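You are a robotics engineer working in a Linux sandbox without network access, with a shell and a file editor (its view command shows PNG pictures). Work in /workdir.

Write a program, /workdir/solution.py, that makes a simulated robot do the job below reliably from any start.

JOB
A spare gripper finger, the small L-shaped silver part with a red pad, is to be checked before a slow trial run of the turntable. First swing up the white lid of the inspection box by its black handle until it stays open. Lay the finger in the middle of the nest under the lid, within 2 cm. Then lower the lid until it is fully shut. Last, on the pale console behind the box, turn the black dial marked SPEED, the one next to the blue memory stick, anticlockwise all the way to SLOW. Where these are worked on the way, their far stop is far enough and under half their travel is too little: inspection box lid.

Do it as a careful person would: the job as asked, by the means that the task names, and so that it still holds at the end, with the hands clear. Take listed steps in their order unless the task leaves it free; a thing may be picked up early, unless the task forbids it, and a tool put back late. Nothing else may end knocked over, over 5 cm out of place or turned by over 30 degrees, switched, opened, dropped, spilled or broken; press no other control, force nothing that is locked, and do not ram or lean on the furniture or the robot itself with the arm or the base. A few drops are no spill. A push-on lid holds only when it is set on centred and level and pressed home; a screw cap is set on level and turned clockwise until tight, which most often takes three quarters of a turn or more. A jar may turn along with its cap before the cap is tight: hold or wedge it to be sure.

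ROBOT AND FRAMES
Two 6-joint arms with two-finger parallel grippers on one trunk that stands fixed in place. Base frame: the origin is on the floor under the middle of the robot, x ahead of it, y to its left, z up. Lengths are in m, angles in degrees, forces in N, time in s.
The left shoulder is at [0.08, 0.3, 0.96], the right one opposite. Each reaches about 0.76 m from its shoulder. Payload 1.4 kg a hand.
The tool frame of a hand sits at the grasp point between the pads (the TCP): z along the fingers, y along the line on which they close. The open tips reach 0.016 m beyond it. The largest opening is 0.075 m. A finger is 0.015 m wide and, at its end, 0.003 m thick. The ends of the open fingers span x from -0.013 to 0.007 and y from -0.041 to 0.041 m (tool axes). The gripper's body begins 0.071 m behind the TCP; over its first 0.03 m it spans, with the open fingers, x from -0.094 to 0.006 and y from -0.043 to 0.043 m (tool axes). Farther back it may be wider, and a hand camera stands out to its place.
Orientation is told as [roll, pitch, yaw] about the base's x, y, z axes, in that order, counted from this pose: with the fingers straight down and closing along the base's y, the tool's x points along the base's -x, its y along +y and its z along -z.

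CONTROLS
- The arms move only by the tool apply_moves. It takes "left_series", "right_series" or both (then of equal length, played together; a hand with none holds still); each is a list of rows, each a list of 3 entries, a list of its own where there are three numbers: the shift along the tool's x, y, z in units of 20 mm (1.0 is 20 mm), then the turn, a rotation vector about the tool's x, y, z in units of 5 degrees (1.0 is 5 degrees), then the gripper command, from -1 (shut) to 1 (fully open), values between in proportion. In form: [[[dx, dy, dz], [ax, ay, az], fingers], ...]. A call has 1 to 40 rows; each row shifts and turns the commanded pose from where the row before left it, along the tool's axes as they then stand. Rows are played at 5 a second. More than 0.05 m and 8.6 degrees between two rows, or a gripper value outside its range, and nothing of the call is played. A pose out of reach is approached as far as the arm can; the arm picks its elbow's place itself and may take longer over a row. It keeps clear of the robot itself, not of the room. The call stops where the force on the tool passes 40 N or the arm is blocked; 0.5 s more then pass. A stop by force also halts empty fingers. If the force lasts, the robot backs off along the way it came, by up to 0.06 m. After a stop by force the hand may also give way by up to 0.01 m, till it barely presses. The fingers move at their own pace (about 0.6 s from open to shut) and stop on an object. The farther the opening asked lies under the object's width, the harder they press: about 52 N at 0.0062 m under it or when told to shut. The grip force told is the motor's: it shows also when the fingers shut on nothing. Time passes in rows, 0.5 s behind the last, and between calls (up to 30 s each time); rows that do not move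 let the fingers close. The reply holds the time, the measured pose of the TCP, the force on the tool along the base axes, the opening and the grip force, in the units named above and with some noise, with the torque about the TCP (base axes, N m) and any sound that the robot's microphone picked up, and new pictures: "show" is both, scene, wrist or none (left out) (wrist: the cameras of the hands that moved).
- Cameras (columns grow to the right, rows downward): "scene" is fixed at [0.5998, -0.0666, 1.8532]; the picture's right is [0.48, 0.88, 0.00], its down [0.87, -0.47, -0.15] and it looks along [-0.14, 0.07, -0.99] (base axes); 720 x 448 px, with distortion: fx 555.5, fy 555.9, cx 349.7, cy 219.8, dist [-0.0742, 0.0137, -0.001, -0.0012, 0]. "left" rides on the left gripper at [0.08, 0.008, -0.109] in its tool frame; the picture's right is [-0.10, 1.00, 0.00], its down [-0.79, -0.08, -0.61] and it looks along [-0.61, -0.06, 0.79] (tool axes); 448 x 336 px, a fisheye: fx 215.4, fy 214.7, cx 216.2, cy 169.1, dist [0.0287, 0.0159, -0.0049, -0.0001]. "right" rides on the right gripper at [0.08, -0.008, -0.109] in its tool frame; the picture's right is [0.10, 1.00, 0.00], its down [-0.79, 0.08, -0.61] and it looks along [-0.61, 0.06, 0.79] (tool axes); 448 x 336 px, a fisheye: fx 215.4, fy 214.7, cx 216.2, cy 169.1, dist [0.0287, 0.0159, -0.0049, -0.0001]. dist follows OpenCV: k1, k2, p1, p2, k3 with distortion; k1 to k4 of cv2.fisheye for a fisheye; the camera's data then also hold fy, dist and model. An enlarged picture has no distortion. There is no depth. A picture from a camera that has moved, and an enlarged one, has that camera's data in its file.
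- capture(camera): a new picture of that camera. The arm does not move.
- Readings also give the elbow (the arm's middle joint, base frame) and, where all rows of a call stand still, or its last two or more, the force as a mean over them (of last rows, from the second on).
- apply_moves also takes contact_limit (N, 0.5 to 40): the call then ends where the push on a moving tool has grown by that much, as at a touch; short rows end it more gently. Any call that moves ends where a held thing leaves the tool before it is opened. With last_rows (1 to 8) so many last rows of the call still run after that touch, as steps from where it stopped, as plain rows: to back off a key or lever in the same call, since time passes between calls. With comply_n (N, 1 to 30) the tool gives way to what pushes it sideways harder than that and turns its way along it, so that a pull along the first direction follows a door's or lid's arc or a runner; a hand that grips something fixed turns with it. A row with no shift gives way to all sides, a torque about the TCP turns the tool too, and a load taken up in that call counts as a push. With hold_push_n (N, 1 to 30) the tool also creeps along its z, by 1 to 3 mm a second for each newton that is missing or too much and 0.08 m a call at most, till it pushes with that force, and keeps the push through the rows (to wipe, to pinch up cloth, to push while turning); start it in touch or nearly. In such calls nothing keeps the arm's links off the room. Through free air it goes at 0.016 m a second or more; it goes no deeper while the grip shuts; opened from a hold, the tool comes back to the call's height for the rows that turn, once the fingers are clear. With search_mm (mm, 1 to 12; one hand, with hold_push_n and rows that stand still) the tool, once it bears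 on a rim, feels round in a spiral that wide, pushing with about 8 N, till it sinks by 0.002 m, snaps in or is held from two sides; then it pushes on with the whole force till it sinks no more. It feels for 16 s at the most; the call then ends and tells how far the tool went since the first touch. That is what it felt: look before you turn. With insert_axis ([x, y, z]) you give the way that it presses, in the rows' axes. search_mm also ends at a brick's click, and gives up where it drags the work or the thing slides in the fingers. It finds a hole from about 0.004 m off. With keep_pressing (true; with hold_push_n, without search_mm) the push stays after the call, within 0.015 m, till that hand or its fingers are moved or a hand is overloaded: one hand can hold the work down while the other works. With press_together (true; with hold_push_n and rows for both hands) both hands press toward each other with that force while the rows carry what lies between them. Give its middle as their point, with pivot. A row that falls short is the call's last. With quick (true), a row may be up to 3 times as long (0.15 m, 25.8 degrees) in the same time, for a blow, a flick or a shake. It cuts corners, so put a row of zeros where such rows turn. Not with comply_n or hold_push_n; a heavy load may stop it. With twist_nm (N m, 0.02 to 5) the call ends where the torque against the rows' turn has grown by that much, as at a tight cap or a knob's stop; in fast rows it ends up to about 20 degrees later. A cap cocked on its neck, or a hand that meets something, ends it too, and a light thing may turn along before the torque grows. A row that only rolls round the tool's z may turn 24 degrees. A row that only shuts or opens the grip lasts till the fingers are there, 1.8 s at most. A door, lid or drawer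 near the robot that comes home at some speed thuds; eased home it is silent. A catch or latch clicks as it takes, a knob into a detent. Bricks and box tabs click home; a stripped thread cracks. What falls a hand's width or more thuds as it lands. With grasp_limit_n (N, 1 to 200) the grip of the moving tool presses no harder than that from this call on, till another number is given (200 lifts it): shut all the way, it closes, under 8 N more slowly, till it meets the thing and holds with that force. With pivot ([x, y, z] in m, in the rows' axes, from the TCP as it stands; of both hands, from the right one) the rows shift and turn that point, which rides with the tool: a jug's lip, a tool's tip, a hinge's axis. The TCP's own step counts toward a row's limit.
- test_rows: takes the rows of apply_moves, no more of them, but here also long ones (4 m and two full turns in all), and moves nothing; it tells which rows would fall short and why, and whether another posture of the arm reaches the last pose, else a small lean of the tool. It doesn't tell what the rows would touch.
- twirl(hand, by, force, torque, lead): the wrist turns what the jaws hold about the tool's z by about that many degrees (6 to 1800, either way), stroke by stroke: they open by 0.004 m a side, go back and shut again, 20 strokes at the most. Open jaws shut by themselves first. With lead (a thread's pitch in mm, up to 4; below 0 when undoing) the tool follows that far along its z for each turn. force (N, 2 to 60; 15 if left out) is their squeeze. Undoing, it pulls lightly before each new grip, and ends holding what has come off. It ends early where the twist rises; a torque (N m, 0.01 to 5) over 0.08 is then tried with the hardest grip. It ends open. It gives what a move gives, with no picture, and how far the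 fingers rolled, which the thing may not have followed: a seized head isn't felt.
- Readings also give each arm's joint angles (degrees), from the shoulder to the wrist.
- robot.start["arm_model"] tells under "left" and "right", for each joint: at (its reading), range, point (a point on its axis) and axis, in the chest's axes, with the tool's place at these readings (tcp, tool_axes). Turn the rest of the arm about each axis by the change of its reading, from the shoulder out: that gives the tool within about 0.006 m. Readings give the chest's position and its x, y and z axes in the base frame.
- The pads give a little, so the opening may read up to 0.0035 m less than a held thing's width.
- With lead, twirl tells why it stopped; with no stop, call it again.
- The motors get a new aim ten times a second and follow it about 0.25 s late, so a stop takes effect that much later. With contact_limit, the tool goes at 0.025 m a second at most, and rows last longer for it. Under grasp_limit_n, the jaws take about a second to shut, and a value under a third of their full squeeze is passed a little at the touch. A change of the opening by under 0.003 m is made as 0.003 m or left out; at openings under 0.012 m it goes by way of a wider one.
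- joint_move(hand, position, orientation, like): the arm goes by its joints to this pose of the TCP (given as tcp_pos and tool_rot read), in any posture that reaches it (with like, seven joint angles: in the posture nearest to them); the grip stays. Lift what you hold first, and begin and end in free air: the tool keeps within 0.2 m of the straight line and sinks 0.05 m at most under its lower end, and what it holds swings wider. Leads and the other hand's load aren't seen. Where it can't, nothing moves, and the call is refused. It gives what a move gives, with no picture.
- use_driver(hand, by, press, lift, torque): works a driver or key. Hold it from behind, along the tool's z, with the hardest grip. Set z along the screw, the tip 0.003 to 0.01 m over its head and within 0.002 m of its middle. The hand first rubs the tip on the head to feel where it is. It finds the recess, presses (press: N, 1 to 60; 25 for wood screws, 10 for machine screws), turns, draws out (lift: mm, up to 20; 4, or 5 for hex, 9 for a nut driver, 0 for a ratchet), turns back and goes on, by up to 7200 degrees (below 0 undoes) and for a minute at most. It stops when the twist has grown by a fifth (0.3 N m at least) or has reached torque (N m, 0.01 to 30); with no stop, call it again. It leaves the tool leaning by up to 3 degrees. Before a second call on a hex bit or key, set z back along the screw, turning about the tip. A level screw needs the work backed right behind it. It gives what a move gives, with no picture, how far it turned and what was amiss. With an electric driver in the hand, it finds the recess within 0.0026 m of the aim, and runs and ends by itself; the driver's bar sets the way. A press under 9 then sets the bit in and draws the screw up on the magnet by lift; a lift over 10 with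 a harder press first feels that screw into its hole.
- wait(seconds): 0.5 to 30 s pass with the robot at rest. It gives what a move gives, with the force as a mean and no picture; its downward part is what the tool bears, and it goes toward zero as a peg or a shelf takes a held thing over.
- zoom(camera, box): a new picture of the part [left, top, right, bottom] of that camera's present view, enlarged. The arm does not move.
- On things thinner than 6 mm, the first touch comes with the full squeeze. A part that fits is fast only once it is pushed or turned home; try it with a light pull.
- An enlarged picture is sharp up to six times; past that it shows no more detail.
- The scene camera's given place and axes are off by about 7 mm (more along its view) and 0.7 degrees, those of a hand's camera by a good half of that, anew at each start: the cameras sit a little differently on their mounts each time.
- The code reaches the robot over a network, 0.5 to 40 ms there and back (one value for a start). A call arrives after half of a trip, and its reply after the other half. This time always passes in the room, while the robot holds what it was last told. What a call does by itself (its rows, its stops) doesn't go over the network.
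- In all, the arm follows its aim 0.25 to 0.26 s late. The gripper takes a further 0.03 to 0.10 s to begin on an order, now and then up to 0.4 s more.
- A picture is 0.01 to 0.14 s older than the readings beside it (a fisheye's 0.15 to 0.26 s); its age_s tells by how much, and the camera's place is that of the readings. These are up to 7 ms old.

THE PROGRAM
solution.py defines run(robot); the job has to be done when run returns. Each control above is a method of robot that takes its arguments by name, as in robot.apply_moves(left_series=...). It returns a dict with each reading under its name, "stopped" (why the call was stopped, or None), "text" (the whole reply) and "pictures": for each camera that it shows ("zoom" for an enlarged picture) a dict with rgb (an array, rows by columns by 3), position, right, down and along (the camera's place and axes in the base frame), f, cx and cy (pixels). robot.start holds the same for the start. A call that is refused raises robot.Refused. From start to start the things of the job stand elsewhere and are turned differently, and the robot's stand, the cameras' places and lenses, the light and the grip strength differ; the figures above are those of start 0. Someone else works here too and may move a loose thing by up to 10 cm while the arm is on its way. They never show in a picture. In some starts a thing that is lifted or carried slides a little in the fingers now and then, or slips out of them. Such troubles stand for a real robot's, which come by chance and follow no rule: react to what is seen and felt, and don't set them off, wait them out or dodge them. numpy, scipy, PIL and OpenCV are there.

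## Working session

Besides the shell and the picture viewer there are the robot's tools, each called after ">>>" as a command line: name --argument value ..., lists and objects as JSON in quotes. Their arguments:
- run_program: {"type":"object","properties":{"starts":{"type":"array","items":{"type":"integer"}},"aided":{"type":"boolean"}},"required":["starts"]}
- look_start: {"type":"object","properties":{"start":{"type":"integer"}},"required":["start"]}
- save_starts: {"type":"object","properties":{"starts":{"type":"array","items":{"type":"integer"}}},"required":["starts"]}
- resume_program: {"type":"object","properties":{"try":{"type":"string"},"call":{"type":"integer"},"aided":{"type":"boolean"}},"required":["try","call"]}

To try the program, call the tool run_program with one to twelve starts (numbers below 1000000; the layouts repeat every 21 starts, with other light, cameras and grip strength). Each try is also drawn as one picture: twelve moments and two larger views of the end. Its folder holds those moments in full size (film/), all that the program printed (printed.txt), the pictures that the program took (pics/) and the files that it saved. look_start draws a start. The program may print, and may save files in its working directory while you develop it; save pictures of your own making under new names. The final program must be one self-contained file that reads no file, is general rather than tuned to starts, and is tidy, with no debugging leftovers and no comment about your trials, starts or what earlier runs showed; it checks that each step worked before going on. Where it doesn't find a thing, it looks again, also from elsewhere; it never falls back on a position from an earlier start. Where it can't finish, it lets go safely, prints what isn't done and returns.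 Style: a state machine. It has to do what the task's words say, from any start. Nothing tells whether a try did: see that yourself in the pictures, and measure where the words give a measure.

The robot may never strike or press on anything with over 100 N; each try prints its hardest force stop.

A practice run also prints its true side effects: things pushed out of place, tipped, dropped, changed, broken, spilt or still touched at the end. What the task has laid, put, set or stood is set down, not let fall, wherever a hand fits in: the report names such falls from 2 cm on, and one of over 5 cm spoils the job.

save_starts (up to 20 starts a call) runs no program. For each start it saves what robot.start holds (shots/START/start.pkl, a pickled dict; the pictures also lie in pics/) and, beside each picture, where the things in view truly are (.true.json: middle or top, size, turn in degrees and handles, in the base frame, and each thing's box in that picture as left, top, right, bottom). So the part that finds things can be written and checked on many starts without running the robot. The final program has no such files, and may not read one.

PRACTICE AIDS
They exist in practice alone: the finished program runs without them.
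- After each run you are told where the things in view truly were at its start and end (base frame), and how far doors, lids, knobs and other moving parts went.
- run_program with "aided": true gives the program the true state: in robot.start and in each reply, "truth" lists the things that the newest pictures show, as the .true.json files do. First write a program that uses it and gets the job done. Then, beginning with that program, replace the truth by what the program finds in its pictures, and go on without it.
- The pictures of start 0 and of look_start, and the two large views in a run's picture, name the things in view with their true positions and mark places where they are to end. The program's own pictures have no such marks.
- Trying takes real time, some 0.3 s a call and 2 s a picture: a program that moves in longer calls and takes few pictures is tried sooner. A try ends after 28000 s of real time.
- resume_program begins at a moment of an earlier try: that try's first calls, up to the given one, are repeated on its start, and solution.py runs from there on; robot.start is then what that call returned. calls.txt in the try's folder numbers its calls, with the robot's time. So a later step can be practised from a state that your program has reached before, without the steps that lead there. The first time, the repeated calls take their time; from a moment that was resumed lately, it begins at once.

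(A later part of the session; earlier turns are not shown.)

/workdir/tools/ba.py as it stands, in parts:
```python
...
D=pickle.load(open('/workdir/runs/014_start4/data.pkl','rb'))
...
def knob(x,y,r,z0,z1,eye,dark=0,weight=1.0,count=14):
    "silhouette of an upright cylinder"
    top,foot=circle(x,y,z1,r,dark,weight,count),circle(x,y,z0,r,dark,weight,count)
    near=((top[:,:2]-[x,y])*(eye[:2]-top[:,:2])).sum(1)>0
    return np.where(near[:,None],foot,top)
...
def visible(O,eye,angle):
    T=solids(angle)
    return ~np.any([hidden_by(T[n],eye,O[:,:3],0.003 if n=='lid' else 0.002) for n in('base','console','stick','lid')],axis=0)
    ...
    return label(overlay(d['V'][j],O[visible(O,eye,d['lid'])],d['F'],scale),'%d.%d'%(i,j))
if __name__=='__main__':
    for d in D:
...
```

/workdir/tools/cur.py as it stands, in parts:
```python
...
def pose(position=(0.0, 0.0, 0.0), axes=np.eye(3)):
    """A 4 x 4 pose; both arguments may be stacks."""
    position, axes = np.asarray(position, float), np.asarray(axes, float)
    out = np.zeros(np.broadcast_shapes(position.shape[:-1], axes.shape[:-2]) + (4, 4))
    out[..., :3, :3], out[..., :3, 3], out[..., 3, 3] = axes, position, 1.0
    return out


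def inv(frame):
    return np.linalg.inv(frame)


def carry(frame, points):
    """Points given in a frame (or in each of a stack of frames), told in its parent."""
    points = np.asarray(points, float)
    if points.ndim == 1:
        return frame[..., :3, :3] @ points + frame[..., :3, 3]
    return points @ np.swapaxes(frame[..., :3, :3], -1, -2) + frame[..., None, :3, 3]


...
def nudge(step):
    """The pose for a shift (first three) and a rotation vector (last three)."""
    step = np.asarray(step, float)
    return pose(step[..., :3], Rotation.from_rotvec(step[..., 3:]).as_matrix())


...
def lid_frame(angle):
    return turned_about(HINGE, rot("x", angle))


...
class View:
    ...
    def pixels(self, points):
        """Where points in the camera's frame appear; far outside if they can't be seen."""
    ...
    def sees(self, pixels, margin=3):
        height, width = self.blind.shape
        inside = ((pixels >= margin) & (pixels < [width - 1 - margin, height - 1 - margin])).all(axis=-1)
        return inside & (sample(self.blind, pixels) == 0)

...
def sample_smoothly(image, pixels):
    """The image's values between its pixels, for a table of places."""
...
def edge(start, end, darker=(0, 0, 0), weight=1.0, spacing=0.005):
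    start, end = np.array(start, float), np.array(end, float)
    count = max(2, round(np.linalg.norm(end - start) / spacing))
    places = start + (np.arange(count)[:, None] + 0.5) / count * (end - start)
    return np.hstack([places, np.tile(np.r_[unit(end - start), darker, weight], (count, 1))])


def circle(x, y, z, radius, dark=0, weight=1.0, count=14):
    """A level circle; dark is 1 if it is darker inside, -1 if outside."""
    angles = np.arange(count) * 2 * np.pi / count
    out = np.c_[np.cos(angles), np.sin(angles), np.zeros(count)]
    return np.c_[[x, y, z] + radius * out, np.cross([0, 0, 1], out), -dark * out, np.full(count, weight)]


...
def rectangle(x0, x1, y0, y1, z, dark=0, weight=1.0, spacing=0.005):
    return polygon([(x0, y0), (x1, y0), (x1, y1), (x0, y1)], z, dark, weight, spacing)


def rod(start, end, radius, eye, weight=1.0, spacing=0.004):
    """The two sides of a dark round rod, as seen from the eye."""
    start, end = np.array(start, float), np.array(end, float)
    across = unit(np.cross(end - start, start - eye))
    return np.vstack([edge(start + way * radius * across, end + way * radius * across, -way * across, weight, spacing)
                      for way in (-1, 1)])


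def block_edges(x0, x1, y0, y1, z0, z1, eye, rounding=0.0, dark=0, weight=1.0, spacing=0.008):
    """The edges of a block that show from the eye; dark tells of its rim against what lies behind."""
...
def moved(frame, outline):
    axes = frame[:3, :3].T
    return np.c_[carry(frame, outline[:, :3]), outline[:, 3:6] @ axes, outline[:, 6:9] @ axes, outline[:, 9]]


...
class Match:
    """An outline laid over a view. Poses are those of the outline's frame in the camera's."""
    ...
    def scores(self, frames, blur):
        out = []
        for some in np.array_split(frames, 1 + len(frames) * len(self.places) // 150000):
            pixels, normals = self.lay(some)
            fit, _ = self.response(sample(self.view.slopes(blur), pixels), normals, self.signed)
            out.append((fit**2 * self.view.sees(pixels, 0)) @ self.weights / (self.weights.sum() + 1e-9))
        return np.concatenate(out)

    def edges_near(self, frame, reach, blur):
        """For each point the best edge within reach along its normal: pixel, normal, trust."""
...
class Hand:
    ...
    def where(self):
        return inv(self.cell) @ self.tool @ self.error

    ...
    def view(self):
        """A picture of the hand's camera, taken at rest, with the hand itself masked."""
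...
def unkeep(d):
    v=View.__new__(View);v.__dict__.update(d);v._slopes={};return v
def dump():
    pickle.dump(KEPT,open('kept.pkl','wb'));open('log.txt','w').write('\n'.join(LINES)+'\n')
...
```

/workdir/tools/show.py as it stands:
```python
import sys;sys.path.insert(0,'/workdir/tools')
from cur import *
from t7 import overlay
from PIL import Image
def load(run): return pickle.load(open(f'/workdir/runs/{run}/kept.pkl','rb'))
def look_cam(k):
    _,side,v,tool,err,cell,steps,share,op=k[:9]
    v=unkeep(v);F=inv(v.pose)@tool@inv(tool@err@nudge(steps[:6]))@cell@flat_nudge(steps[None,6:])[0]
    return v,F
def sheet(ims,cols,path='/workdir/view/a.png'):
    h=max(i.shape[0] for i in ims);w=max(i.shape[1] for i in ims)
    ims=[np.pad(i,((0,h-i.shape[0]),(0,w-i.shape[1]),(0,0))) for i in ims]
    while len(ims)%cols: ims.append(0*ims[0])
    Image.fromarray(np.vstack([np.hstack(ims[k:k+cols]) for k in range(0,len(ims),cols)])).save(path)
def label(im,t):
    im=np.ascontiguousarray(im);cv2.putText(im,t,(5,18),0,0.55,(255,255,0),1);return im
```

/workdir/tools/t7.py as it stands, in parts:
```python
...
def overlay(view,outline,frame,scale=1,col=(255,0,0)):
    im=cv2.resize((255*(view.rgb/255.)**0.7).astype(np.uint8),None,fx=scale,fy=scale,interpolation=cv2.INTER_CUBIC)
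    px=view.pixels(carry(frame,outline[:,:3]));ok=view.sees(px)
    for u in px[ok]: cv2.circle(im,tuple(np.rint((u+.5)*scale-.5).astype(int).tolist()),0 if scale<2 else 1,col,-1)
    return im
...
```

View /workdir/view/a.png

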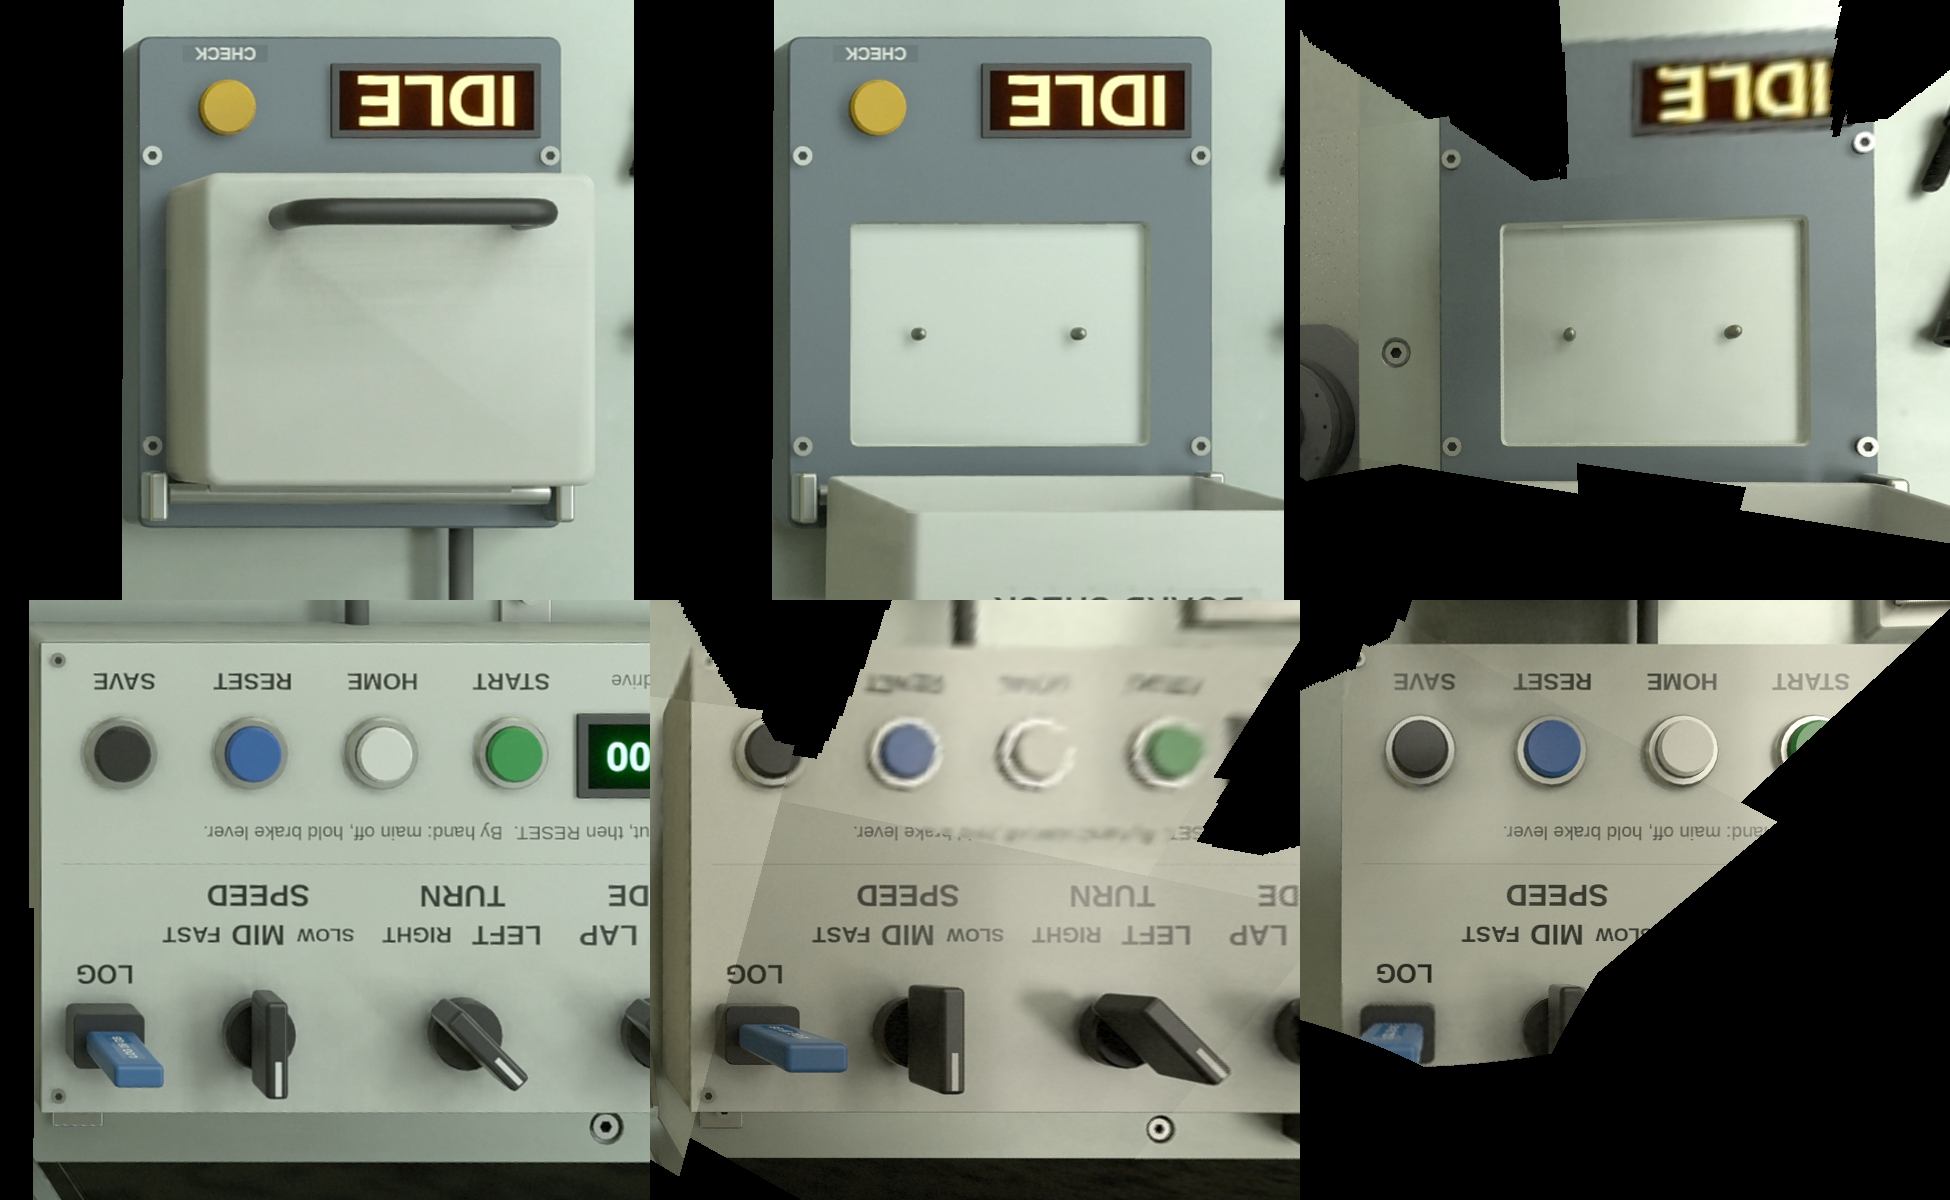

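```bash
cd /workdir && cat > tools/bb.py <<'E'
from ba import *
import ba
from types import SimpleNamespace as NS
P1,Fs=pickle.load(open('/workdir/tools/ba.pkl','rb'))
for d,F in zip(D,Fs): d['F']=F
Q0=dict(P1);Q0.update(cabx=.046,cabx2=.046,cabz=.814,cabz2=.814,cabr=.0045,ckz0=.828,ltap=0.0,lr=.003,scx=.0795,scy0=-.048,scy1=.068,scz=.8295,scr=.0037,lang=0.0942,btz0=.863,br=.001,bin=.001)
for k in('rgr','rgz','pinx','piny','pinr','pinz'): Q0.pop(k)
def L(p,angle): return lid_frame(angle and p.lang*1000)
def E(p,eye,angle): return carry(inv(L(p,angle)),eye)
def taper(O,p):
    O=O.copy();s=(O[:,2]-.829)/.06;O[:,0]-=np.sign(O[:,0])*p.ltap*s*np.abs(O[:,0])/.074;O[:,1]-=p.ltap*s*(O[:,1]+.0025)/.059;return O
def console(p,eye):
    O=block_edges(p.cx0,p.cx1,p.cy0,p.cy1,.8,p.cz,eye,weight=.6,spacing=.012);low=O[:,2]<.857
    O[low,0]+=p.bin*np.where(O[low,0]<p.cx0+1e-4,1,0);O[low,1]+=p.bin*(np.where(O[low,1]<p.cy0+1e-4,1,0)-np.where(O[low,1]>p.cy1-1e-4,1,0));return O
PARTS={'base':lambda p,eye,a:block_edges(-p.bx,p.bx,p.by0,p.by1,0.8-p.br,p.bz,eye,p.br,dark=1),
 'disp1':lambda p,eye,a:rectangle(p.d1x0,p.d1x1,p.d1y0,p.d1y1,p.d1z,dark=1,weight=.6),
 'check':lambda p,eye,a:knob(-.050,.087,p.ckr,p.ckz0,p.ckz1,eye,-1,1.5),
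 'screws':lambda p,eye,a:np.vstack([circle(x,y,p.scz,p.scr,-1,1,8) for x in(-p.scx,p.scx) for y in(p.scy0,p.scy1)]),
 'console':lambda p,eye,a:console(p,eye),
 'disp2':lambda p,eye,a:rectangle(p.d2x0,p.d2x1,p.d2y0,p.d2y1,p.d2z,dark=1,spacing=.008),
 'estop':lambda p,eye,a:circle(p.esx,p.esy,.861,p.esr,dark=1,weight=.6),
 'socket':lambda p,eye,a:block_edges(p.sx0,p.sx1,p.sy0,p.sy1,.861,p.sz,eye,dark=1,spacing=.005),
 'stick':lambda p,eye,a:block_edges(-.07-p.tx,-.07+p.tx,-.322-p.ty,-.322+p.ty,.873,p.tz,eye,.001,weight=.6,spacing=.006),
 'cable':lambda p,eye,a:rod((p.cabx,-.084,p.cabz),(p.cabx2,-.165,p.cabz2),p.cabr,eye,.6,.008),
 'bench':lambda p,eye,a:edge((p.bench,-.33,.8),(p.bench,.32,.8),(-1,0,0),.6,.016),
 'buttons':lambda p,eye,a:np.vstack([knob(x,-.211,p.btr,p.btz0,p.btz1,eye,1,1.5) for x in(-.062,-.010,.094)]),
 'dials':lambda p,eye,a:np.vstack([knob(x,-.322,p.dr,p.dz0,p.dz1,eye,1) for x in(-.008,.074,.151)]),
 'lid':lambda p,eye,a:moved(L(p,a),taper(block_edges(-p.lx,p.lx,p.ly0,p.ly1,p.lz0,p.lz1,E(p,eye,a),p.lr,weight=0.6),p)),
 'bar':lambda p,eye,a:moved(L(p,a),rod((-0.034,p.hy,p.hz),(0.034,p.hy,p.hz),p.hr,E(p,eye,a),1.5)),
 'legs':lambda p,eye,a:moved(L(p,a),np.vstack([rod((x,p.hy,0.890),(x,p.hy,0.910),p.hr,E(p,eye,a),1.5) for x in(-p.hx,p.hx)])),
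 'nest':lambda p,eye,a:rectangle(-p.nx,p.nx,p.ny0,p.ny1,p.bz,dark=-1)[:999*(a>45)]}
class Spy:
    def __init__(s,P): s.__dict__['P']=P;s.__dict__['used']=set()
    def __getattr__(s,k): s.used.add(k);return s.P[k]
def flat(P,eye,a,keys=()):
    Os,names,dO=[],[],[]
    for name,f in PARTS.items():
        spy=Spy(P);O=f(spy,eye,a);J=np.zeros((len(O),len(keys),3))
        for j,k in enumerate(keys):
            if k in spy.used and len(O):
                for h in(1e-7,-1e-7):
                    Q=f(NS(**dict(P,**{k:P[k]+h})),eye,a)
                    if Q.shape==O.shape and np.abs(Q-O)[:,:3].max()<1e-4: J[:,j]=(Q-O)[:,:3]/h;break
        Os.append(O);names+=[name]*len(O);dO.append(J)
    return np.vstack(Os),np.array(names),np.vstack(dO)
def adjust(P,keys,reach,iters=3,prior=0.003):
    keys=list(keys);n=len(keys)
    for it in range(iters):
        N=np.zeros((n+6*len(D),)*2);g=np.zeros(len(N));stats={};per=[]
        for i,d in enumerate(D):
            F=d['F'];eye=inv(F)[:3,3];O,names,dO=flat(P,eye,d['lid'],keys);vis=visible(O,eye,d['lid']);idx=np.r_[np.arange(n),n+6*i+np.arange(6)];hs=[]
            for v in d['V']:
                sel=vis&v.sees(v.pixels(carry(F,O[:,:3])),6)
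                if sel.sum()<3: continue
                m=Match(v,O[sel],F,0);sharp=v.model!='fisheye'
                r=reach*(2.0 if sharp and d['side']!='scene' else 1.0)
                tg,nr,tr=m.edges_near(F,r,1.0 if sharp else .8)
                X=carry(F,m.places);px=v.pixels(X);miss=((px-tg)*nr).sum(1)
                G=np.stack([((v.pixels(X+1e-5*e)-px)*nr).sum(1)/1e-5 for e in np.eye(3)],1)
                J=np.c_[np.einsum('ij,ikj->ik',G@F[:3,:3],dO[sel]),G,np.cross(X,G)]
                h=tr/(1+(miss/(0.35*r))**2)**2;w=h*m.weights*(1.0 if sharp else 1.5);hs+=list(h)
                N[np.ix_(idx,idx)]+=J.T@(w[:,None]*J);g[idx]+=J.T@(w*miss)
                for nm,t,hh in zip(names[sel],tr,h): stats.setdefault(nm,[]).append((t,hh))
            per.append(np.mean(hs))
        pr=np.r_[[1/prior**2]*n,np.tile([1/.01**2]*3+[1/.03**2]*3,len(D))]
        N+=np.diag(pr);g[:n]+=pr[:n]*[P[k]-Q0[k] for k in keys]
        s=-1.3*np.linalg.solve(N,g)
        P=dict(P,**{k:P[k]+s[j] for j,k in enumerate(keys)})
        for i,d in enumerate(D): d['F']=nudge(s[n+6*i:n+6*i+6])@d['F']
    print(' '.join('%s %.1f'%(k,P[k]*1e3) for j,k in enumerate(keys)))
    print(' | '.join('%s %.2f %.2f'%(k,*np.mean(v,0)) for k,v in stats.items()));print(np.round(per,2))
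    return P
def research(P,d):
    F=d['F'];eye=inv(F)[:3,3];O,_,_=flat(P,eye,d['lid']);O=O[visible(O,eye,d['lid'])]
    Ms=[m for m in(Match(v,O,F) for v in d['V']) if len(m.places)>5];rnd=np.random.default_rng(0)
    C=pose(np.mean(carry(F,Ms[0].places),0));sp=np.array([.002,.002,.004,.015,.015,.012]);pool=np.zeros((1,6));w=1.0
    for blur in(4,4,2.5,2.5,1.5,1.5,1.2):
        pool=np.vstack([pool,pool[rnd.integers(len(pool),size=900)]+w*sp*rnd.standard_normal((900,6))])
        fr=C@nudge(pool)@inv(C)@F
        sc=sum(m.scores(fr,blur*(.6 if m.view.model=='fisheye' else 1))*m.weights.sum() for m in Ms)
        pool=pool[np.argsort(-sc)[:20]];w*=.65
    d['F']=C@nudge(pool[0])@inv(C)@F
def picture(P,i,j,scale=2):
    d=D[i];eye=inv(d['F'])[:3,3];O,_,_=flat(P,eye,d['lid'])
    return label(overlay(d['V'][j],O[visible(O,eye,d['lid'])],d['F'],scale),'%d.%d'%(i,j))
if __name__=='__main__':
    P=Q0;free=[k for k in Q0 if k not in('hy','hz')];P['hy']=.039;P['hz']=.921
    for rep in range(2):
        for d in D:
            if d['side']!='scene': research(P,d)
        P=adjust(P,free,3,5)
    P=adjust(P,free,2,8)
    pickle.dump((P,[d['F'] for d in D]),open('bb.pkl','wb'))
E
cd tools && export OMP_NUM_THREADS=1 OPENBLAS_NUM_THREADS=1 && time timeout 570 python bb.py
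```

```text
bx 84.6 by0 -81.1 by1 115.6 bz 828.3 br 1.3 d1x0 -4.8 d1x1 73.0 d1y0 77.6 d1y1 101.7 d1z 829.9 ckr 10.5 ckz0 828.0 ckz1 833.5 cx0 -93.6 cx1 315.5 cy0 -354.7 cy1 -167.2 cz 860.2 d2x0 119.9 d2x1 230.5 d2y0 -229.2 d2y1 -195.0 d2z 861.0 esx 272.4 esy -210.8 esr 35.4 sx0 -84.2 sx1 -56.7 sy0 -332.6 sy1 -311.2 sz 874.6 tx 9.0 ty 4.4 tz 918.6 cabx 50.7 cabz 811.5 cabr 4.8 bench -129.8 btr 11.0 btz0 863.1 btz1 865.0 dr 13.4 dz0 861.2 dz1 867.4 lx 73.1 ly0 -61.2 ly1 55.8 lz0 828.9 lz1 888.8 lr 1.6 hr 4.8 hx 45.0 nx 59.9 ny0 -48.2 ny1 41.7 cabx2 50.1 cabz2 812.1 ltap -0.2 scx 79.5 scy0 -48.2 scy1 67.8 scz 829.9 scr 3.8 lang 94.0 bin 0.2
base 0.79 0.49 | disp1 0.93 0.61 | check 0.77 0.58 | screws 0.65 0.49 | cable 0.78 0.44 | lid 0.86 0.52 | bar 0.84 0.59 | legs 0.87 0.65 | console 0.84 0.55 | buttons 0.89 0.68 | socket 0.77 0.45 | stick 0.88 0.55 | dials 0.70 0.45 | disp2 0.73 0.49 | estop 0.68 0.42 | bench 0.70 0.51 | nest 0.92 0.65
[0.62 0.6  0.56 0.45 0.4  0.57 0.5  0.46 0.53 0.64 0.53 0.65 0.49 0.54 0.45 0.56 0.61 0.58]
bx 84.6 by0 -81.1 by1 115.5 bz 828.4 br 1.2 d1x0 -4.9 d1x1 73.0 d1y0 77.6 d1y1 101.7 d1z 830.0 ckr 10.5 ckz0 828.1 ckz1 833.5 cx0 -93.5 cx1 315.4 cy0 -354.8 cy1 -167.2 cz 860.4 d2x0 120.0 d2x1 230.6 d2y0 -229.2 d2y1 -195.0 d2z 861.1 esx 272.6 esy -210.8 esr 35.4 sx0 -84.1 sx1 -56.7 sy0 -332.5 sy1 -311.2 sz 874.7 tx 9.0 ty 4.4 tz 918.8 cabx 50.4 cabz 811.8 cabr 4.8 bench -129.8 btr 11.0 btz0 863.2 btz1 865.2 dr 13.3 dz0 861.3 dz1 867.5 lx 72.9 ly0 -61.2 ly1 55.8 lz0 829.0 lz1 888.8 lr 1.3 hr 4.8 hx 45.0 nx 59.9 ny0 -48.2 ny1 42.0 cabx2 50.2 cabz2 812.2 ltap -0.3 scx 79.5 scy0 -48.2 scy1 67.8 scz 830.0 scr 3.8 lang 93.9 bin 0.1
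base 0.79 0.49 | disp1 0.93 0.62 | check 0.76 0.57 | screws 0.65 0.48 | cable 0.78 0.61 | lid 0.86 0.53 | bar 0.85 0.58 | legs 0.88 0.65 | console 0.84 0.56 | buttons 0.89 0.68 | socket 0.78 0.46 | stick 0.88 0.55 | dials 0.70 0.44 | disp2 0.73 0.49 | estop 0.69 0.43 | bench 0.71 0.51 | nest 0.89 0.66
[0.65 0.6  0.56 0.45 0.4  0.59 0.49 0.46 0.54 0.65 0.52 0.66 0.49 0.55 0.45 0.58 0.62 0.6 ]
bx 84.7 by0 -81.1 by1 115.5 bz 828.5 br 1.7 d1x0 -4.9 d1x1 73.0 d1y0 77.8 d1y1 101.7 d1z 830.0 ckr 10.6 ckz0 828.0 ckz1 833.4 cx0 -93.5 cx1 315.6 cy0 -354.7 cy1 -167.2 cz 860.3 d2x0 119.9 d2x1 230.6 d2y0 -229.2 d2y1 -195.0 d2z 861.0 esx 272.5 esy -210.8 esr 35.4 sx0 -84.2 sx1 -56.5 sy0 -332.8 sy1 -311.1 sz 874.5 tx 9.0 ty 4.4 tz 918.8 cabx 50.4 cabz 811.6 cabr 4.8 bench -129.7 btr 11.0 btz0 863.1 btz1 865.0 dr 13.3 dz0 861.2 dz1 867.5 lx 72.8 ly0 -61.2 ly1 55.7 lz0 829.0 lz1 888.7 lr 1.2 hr 4.8 hx 45.0 nx 60.0 ny0 -48.1 ny1 42.3 cabx2 50.2 cabz2 812.1 ltap -0.3 scx 79.5 scy0 -48.2 scy1 67.8 scz 829.9 scr 3.8 lang 94.0 bin 0.2
base 0.74 0.42 | disp1 0.90 0.57 | check 0.75 0.51 | screws 0.62 0.43 | cable 0.75 0.54 | lid 0.80 0.43 | bar 0.78 0.50 | legs 0.86 0.56 | console 0.80 0.47 | buttons 0.86 0.58 | socket 0.73 0.36 | stick 0.85 0.45 | dials 0.67 0.35 | disp2 0.68 0.41 | estop 0.64 0.35 | bench 0.68 0.42 | nest 0.87 0.59
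[0.55 0.52 0.47 0.39 0.35 0.49 0.41 0.4  0.45 0.56 0.43 0.55 0.43 0.46 0.36 0.5  0.54 0.52]
real	3m23.314s
user	3m9.764s
sys	0m13.408s
```

```bash
cd /workdir && cat > tools/bb2.py <<'E'
from bb import *
P,Fs=pickle.load(open('/workdir/tools/bb.pkl','rb'))
for d,F in zip(D,Fs): d['F']=F
def pic(i,j):
    d=D[i];eye=inv(d['F'])[:3,3];O,_,_=flat(P,eye,d['lid']);O=O[visible(O,eye,d['lid'])];v=d['V'][j]
    im=(255*(v.rgb/255.)**0.7).astype(np.uint8).copy();px=v.pixels(carry(d['F'],O[:,:3]))
    for u in px[v.sees(px)]: cv2.circle(im,tuple(np.rint(u).astype(int).tolist()),1 if j else 0,(255,0,0),-1)
    return label(im,'%d.%d'%(i,j))
if __name__=='__main__':
    sheet([pic(int(i),j) for i in sys.argv[1:] for j in range(4)],4)
E
cd tools && timeout 100 python bb2.py 4 7 14
```

```text
(no output)
```

View /workdir/view/a.png

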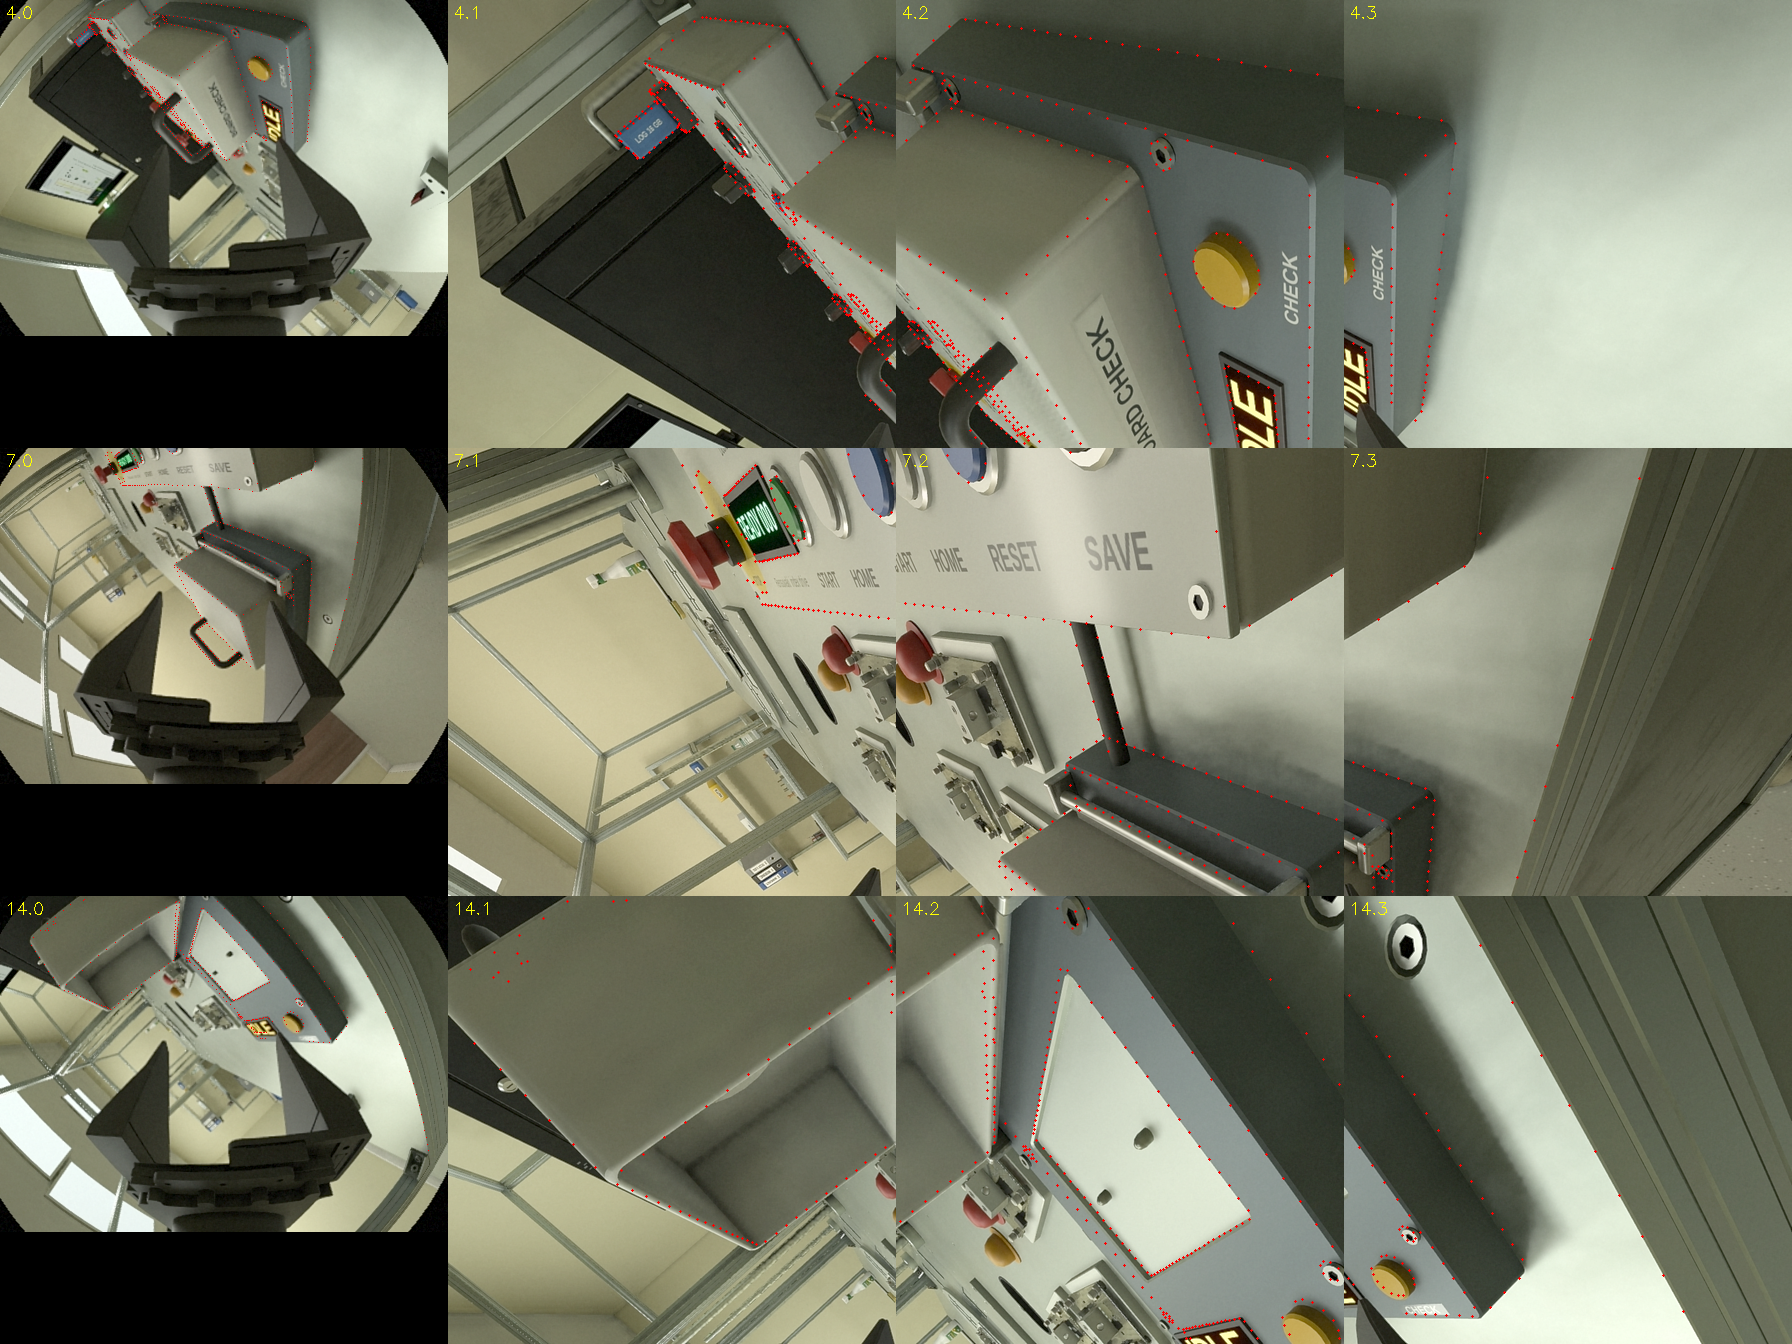

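```bash
cd /workdir && cat > tools/bb3.py <<'E'
from show import *
np.set_printoptions(suppress=True,linewidth=200)
D=pickle.load(open('/workdir/runs/014_start4/data.pkl','rb'))
for i in (1,4,7,8,14,15):
    V=[unkeep(v) for v in D[i]['views']];f=V[0]
    for t in V[1:]:
        gx,gy=np.meshgrid(np.arange(t.rgb.shape[1]),np.arange(t.rgb.shape[0]))
        R=np.stack([(gx-t.centre[0])/t.focal[0],(gy-t.centre[1])/t.focal[1],1+0*gx],-1)
        w=sample_smoothly(f.rgb,f.pixels(R)).mean(2).astype(np.float32);g=cv2.GaussianBlur(t.rgb.mean(2).astype(np.float32),(0,0),2)
        out=[]
        for y in(20,170,320):
            for x in(20,170,320):
                a=g[y:y+100,x:x+100];b=w[y-12:y+112,x-12:x+112]
                if a.shape!=(100,100) or b.shape!=(124,124): continue
                c=cv2.matchTemplate(b,a,cv2.TM_CCOEFF_NORMED);k=np.unravel_index(c.argmax(),c.shape)
                ev=cv2.cornerMinEigenVal(a,60)[50,50]
                out.append('%d,%d'%(k[1]-12,k[0]-12) if ev>.3 and c.max()>.9 else '.')
        print(i,t.model,t.focal.round(0),t.centre.round(0),out)
E
cd tools && timeout 100 python bb3.py; cat ../runs/014_start4/pics/*zoom.json | tail -c 900
```

```text
1 None [427. 427.] [541. 473.] ['.', '.', '.', '-2,-1', '-2,-2', '-1,-1', '.', '.', '-1,0']
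1 None [542. 542.] [211. 548.] ['.', '.', '0,0', '-1,-2', '-1,-1', '-1,-1', '-2,-1', '-2,-1', '-1,-1']
1 None [405. 405.] [-104.  467.] ['.', '1,0', '2,-1', '0,0', '-1,-1', '0,-1', '-1,-1', '-1,0', '-2,0']
4 None [427. 427.] [541. 473.] ['.', '-1,-1', '-1,-1', '-1,0', '.', '-1,0', '.', '.', '.']
4 None [542. 542.] [211. 548.] ['-1,-1', '.', '.', '.', '0,-2', '.', '-2,-1', '-1,-1', '-1,-1']
4 None [405. 405.] [-104.  467.] ['.', '.', '.', '-1,-3', '.', '.', '-1,-1', '.', '.']
7 None [427. 427.] [541. 473.] ['-6,1', '-1,-1', '-1,-1', '.', '.', '-1,-1', '.', '-1,-1', '-1,-1']
7 None [542. 542.] [211. 548.] ['-2,-1', '-1,-1', '.', '-2,0', '-1,0', '.', '-2,-1', '-2,-1', '.']
7 None [405. 405.] [-104.  467.] ['.', '.', '.', '-1,-1', '.', '.', '-2,-2', '.', '.']
8 None [427. 427.] [541. 473.] ['.', '.', '.', '.', '.', '-2,-1', '.', '-2,-1', '-2,-1']
8 None [542. 542.] [211. 548.] ['.', '.', '-1,-2', '-2,-2', '-2,0', '-1,-1', '-2,-1', '-1,-1', '.']
8 None [405. 405.] [-104.  467.] ['.', '.', '.', '.', '.', '0,0', '-1,0', '.', '0,-1']
14 None [427. 427.] [541. 473.] ['-2,-2', '.', '.', '-1,-1', '.', '-2,3', '.', '-1,-1', '-1,-1']
14 None [542. 542.] [211. 548.] ['-2,0', '.', '.', '-2,1', '-1,-1', '.', '-2,-1', '-2,0', '.']
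14 None [405. 405.] [-104.  467.] ['.', '.', '.', '.', '0,0', '.', '-1,-1', '-4,2', '.']
15 None [427. 427.] [541. 473.] ['.', '.', '.', '.', '.', '-2,0', '.', '.', '-1,-1']
15 None [542. 542.] [211. 548.] ['-2,-1', '-1,-2', '-1,-1', '-4,-1', '-1,0', '-2,-1', '.', '.', '-1,-1']
15 None [405. 405.] [-104.  467.] ['.', '-1,-1', '-1,0', '-1,-1', '-1,-1', '-1,-1', '-1,-1', '0,-1', '.']
881], "along": [-0.0931, 0.9214, -0.3771], "f": 542.2, "cx": 210.7, "cy": 547.6, "age_s": 0.236}{"position": [0.5568, -0.26, 1.0137], "right": [-0.7139, -0.3258, -0.6199], "down": [-0.694, 0.2115, 0.6881], "along": [-0.0931, 0.9214, -0.3771], "f": 404.6, "cx": -103.5, "cy": 466.6, "age_s": 0.22}{"position": [0.536, -0.2322, 1.0456], "right": [-0.4665, -0.5403, -0.7003], "down": [-0.883, 0.2383, 0.4044], "along": [-0.0517, 0.8069, -0.5883], "f": 426.6, "cx": 540.8, "cy": 472.6, "age_s": 0.243}{"position": [0.536, -0.2322, 1.0456], "right": [-0.4665, -0.5404, -0.7003], "down": [-0.883, 0.2383, 0.4044], "along": [-0.0517, 0.8069, -0.5883], "f": 542.2, "cx": 210.7, "cy": 547.6, "age_s": 0.227}{"position": [0.536, -0.2322, 1.0456], "right": [-0.4665, -0.5404, -0.7003], "down": [-0.883, 0.2383, 0.4044], "along": [-0.0517, 0.8069, -0.5883], "f": 404.6, "cx": -103.5, "cy": 466.6, "age_s": 0.223}
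```

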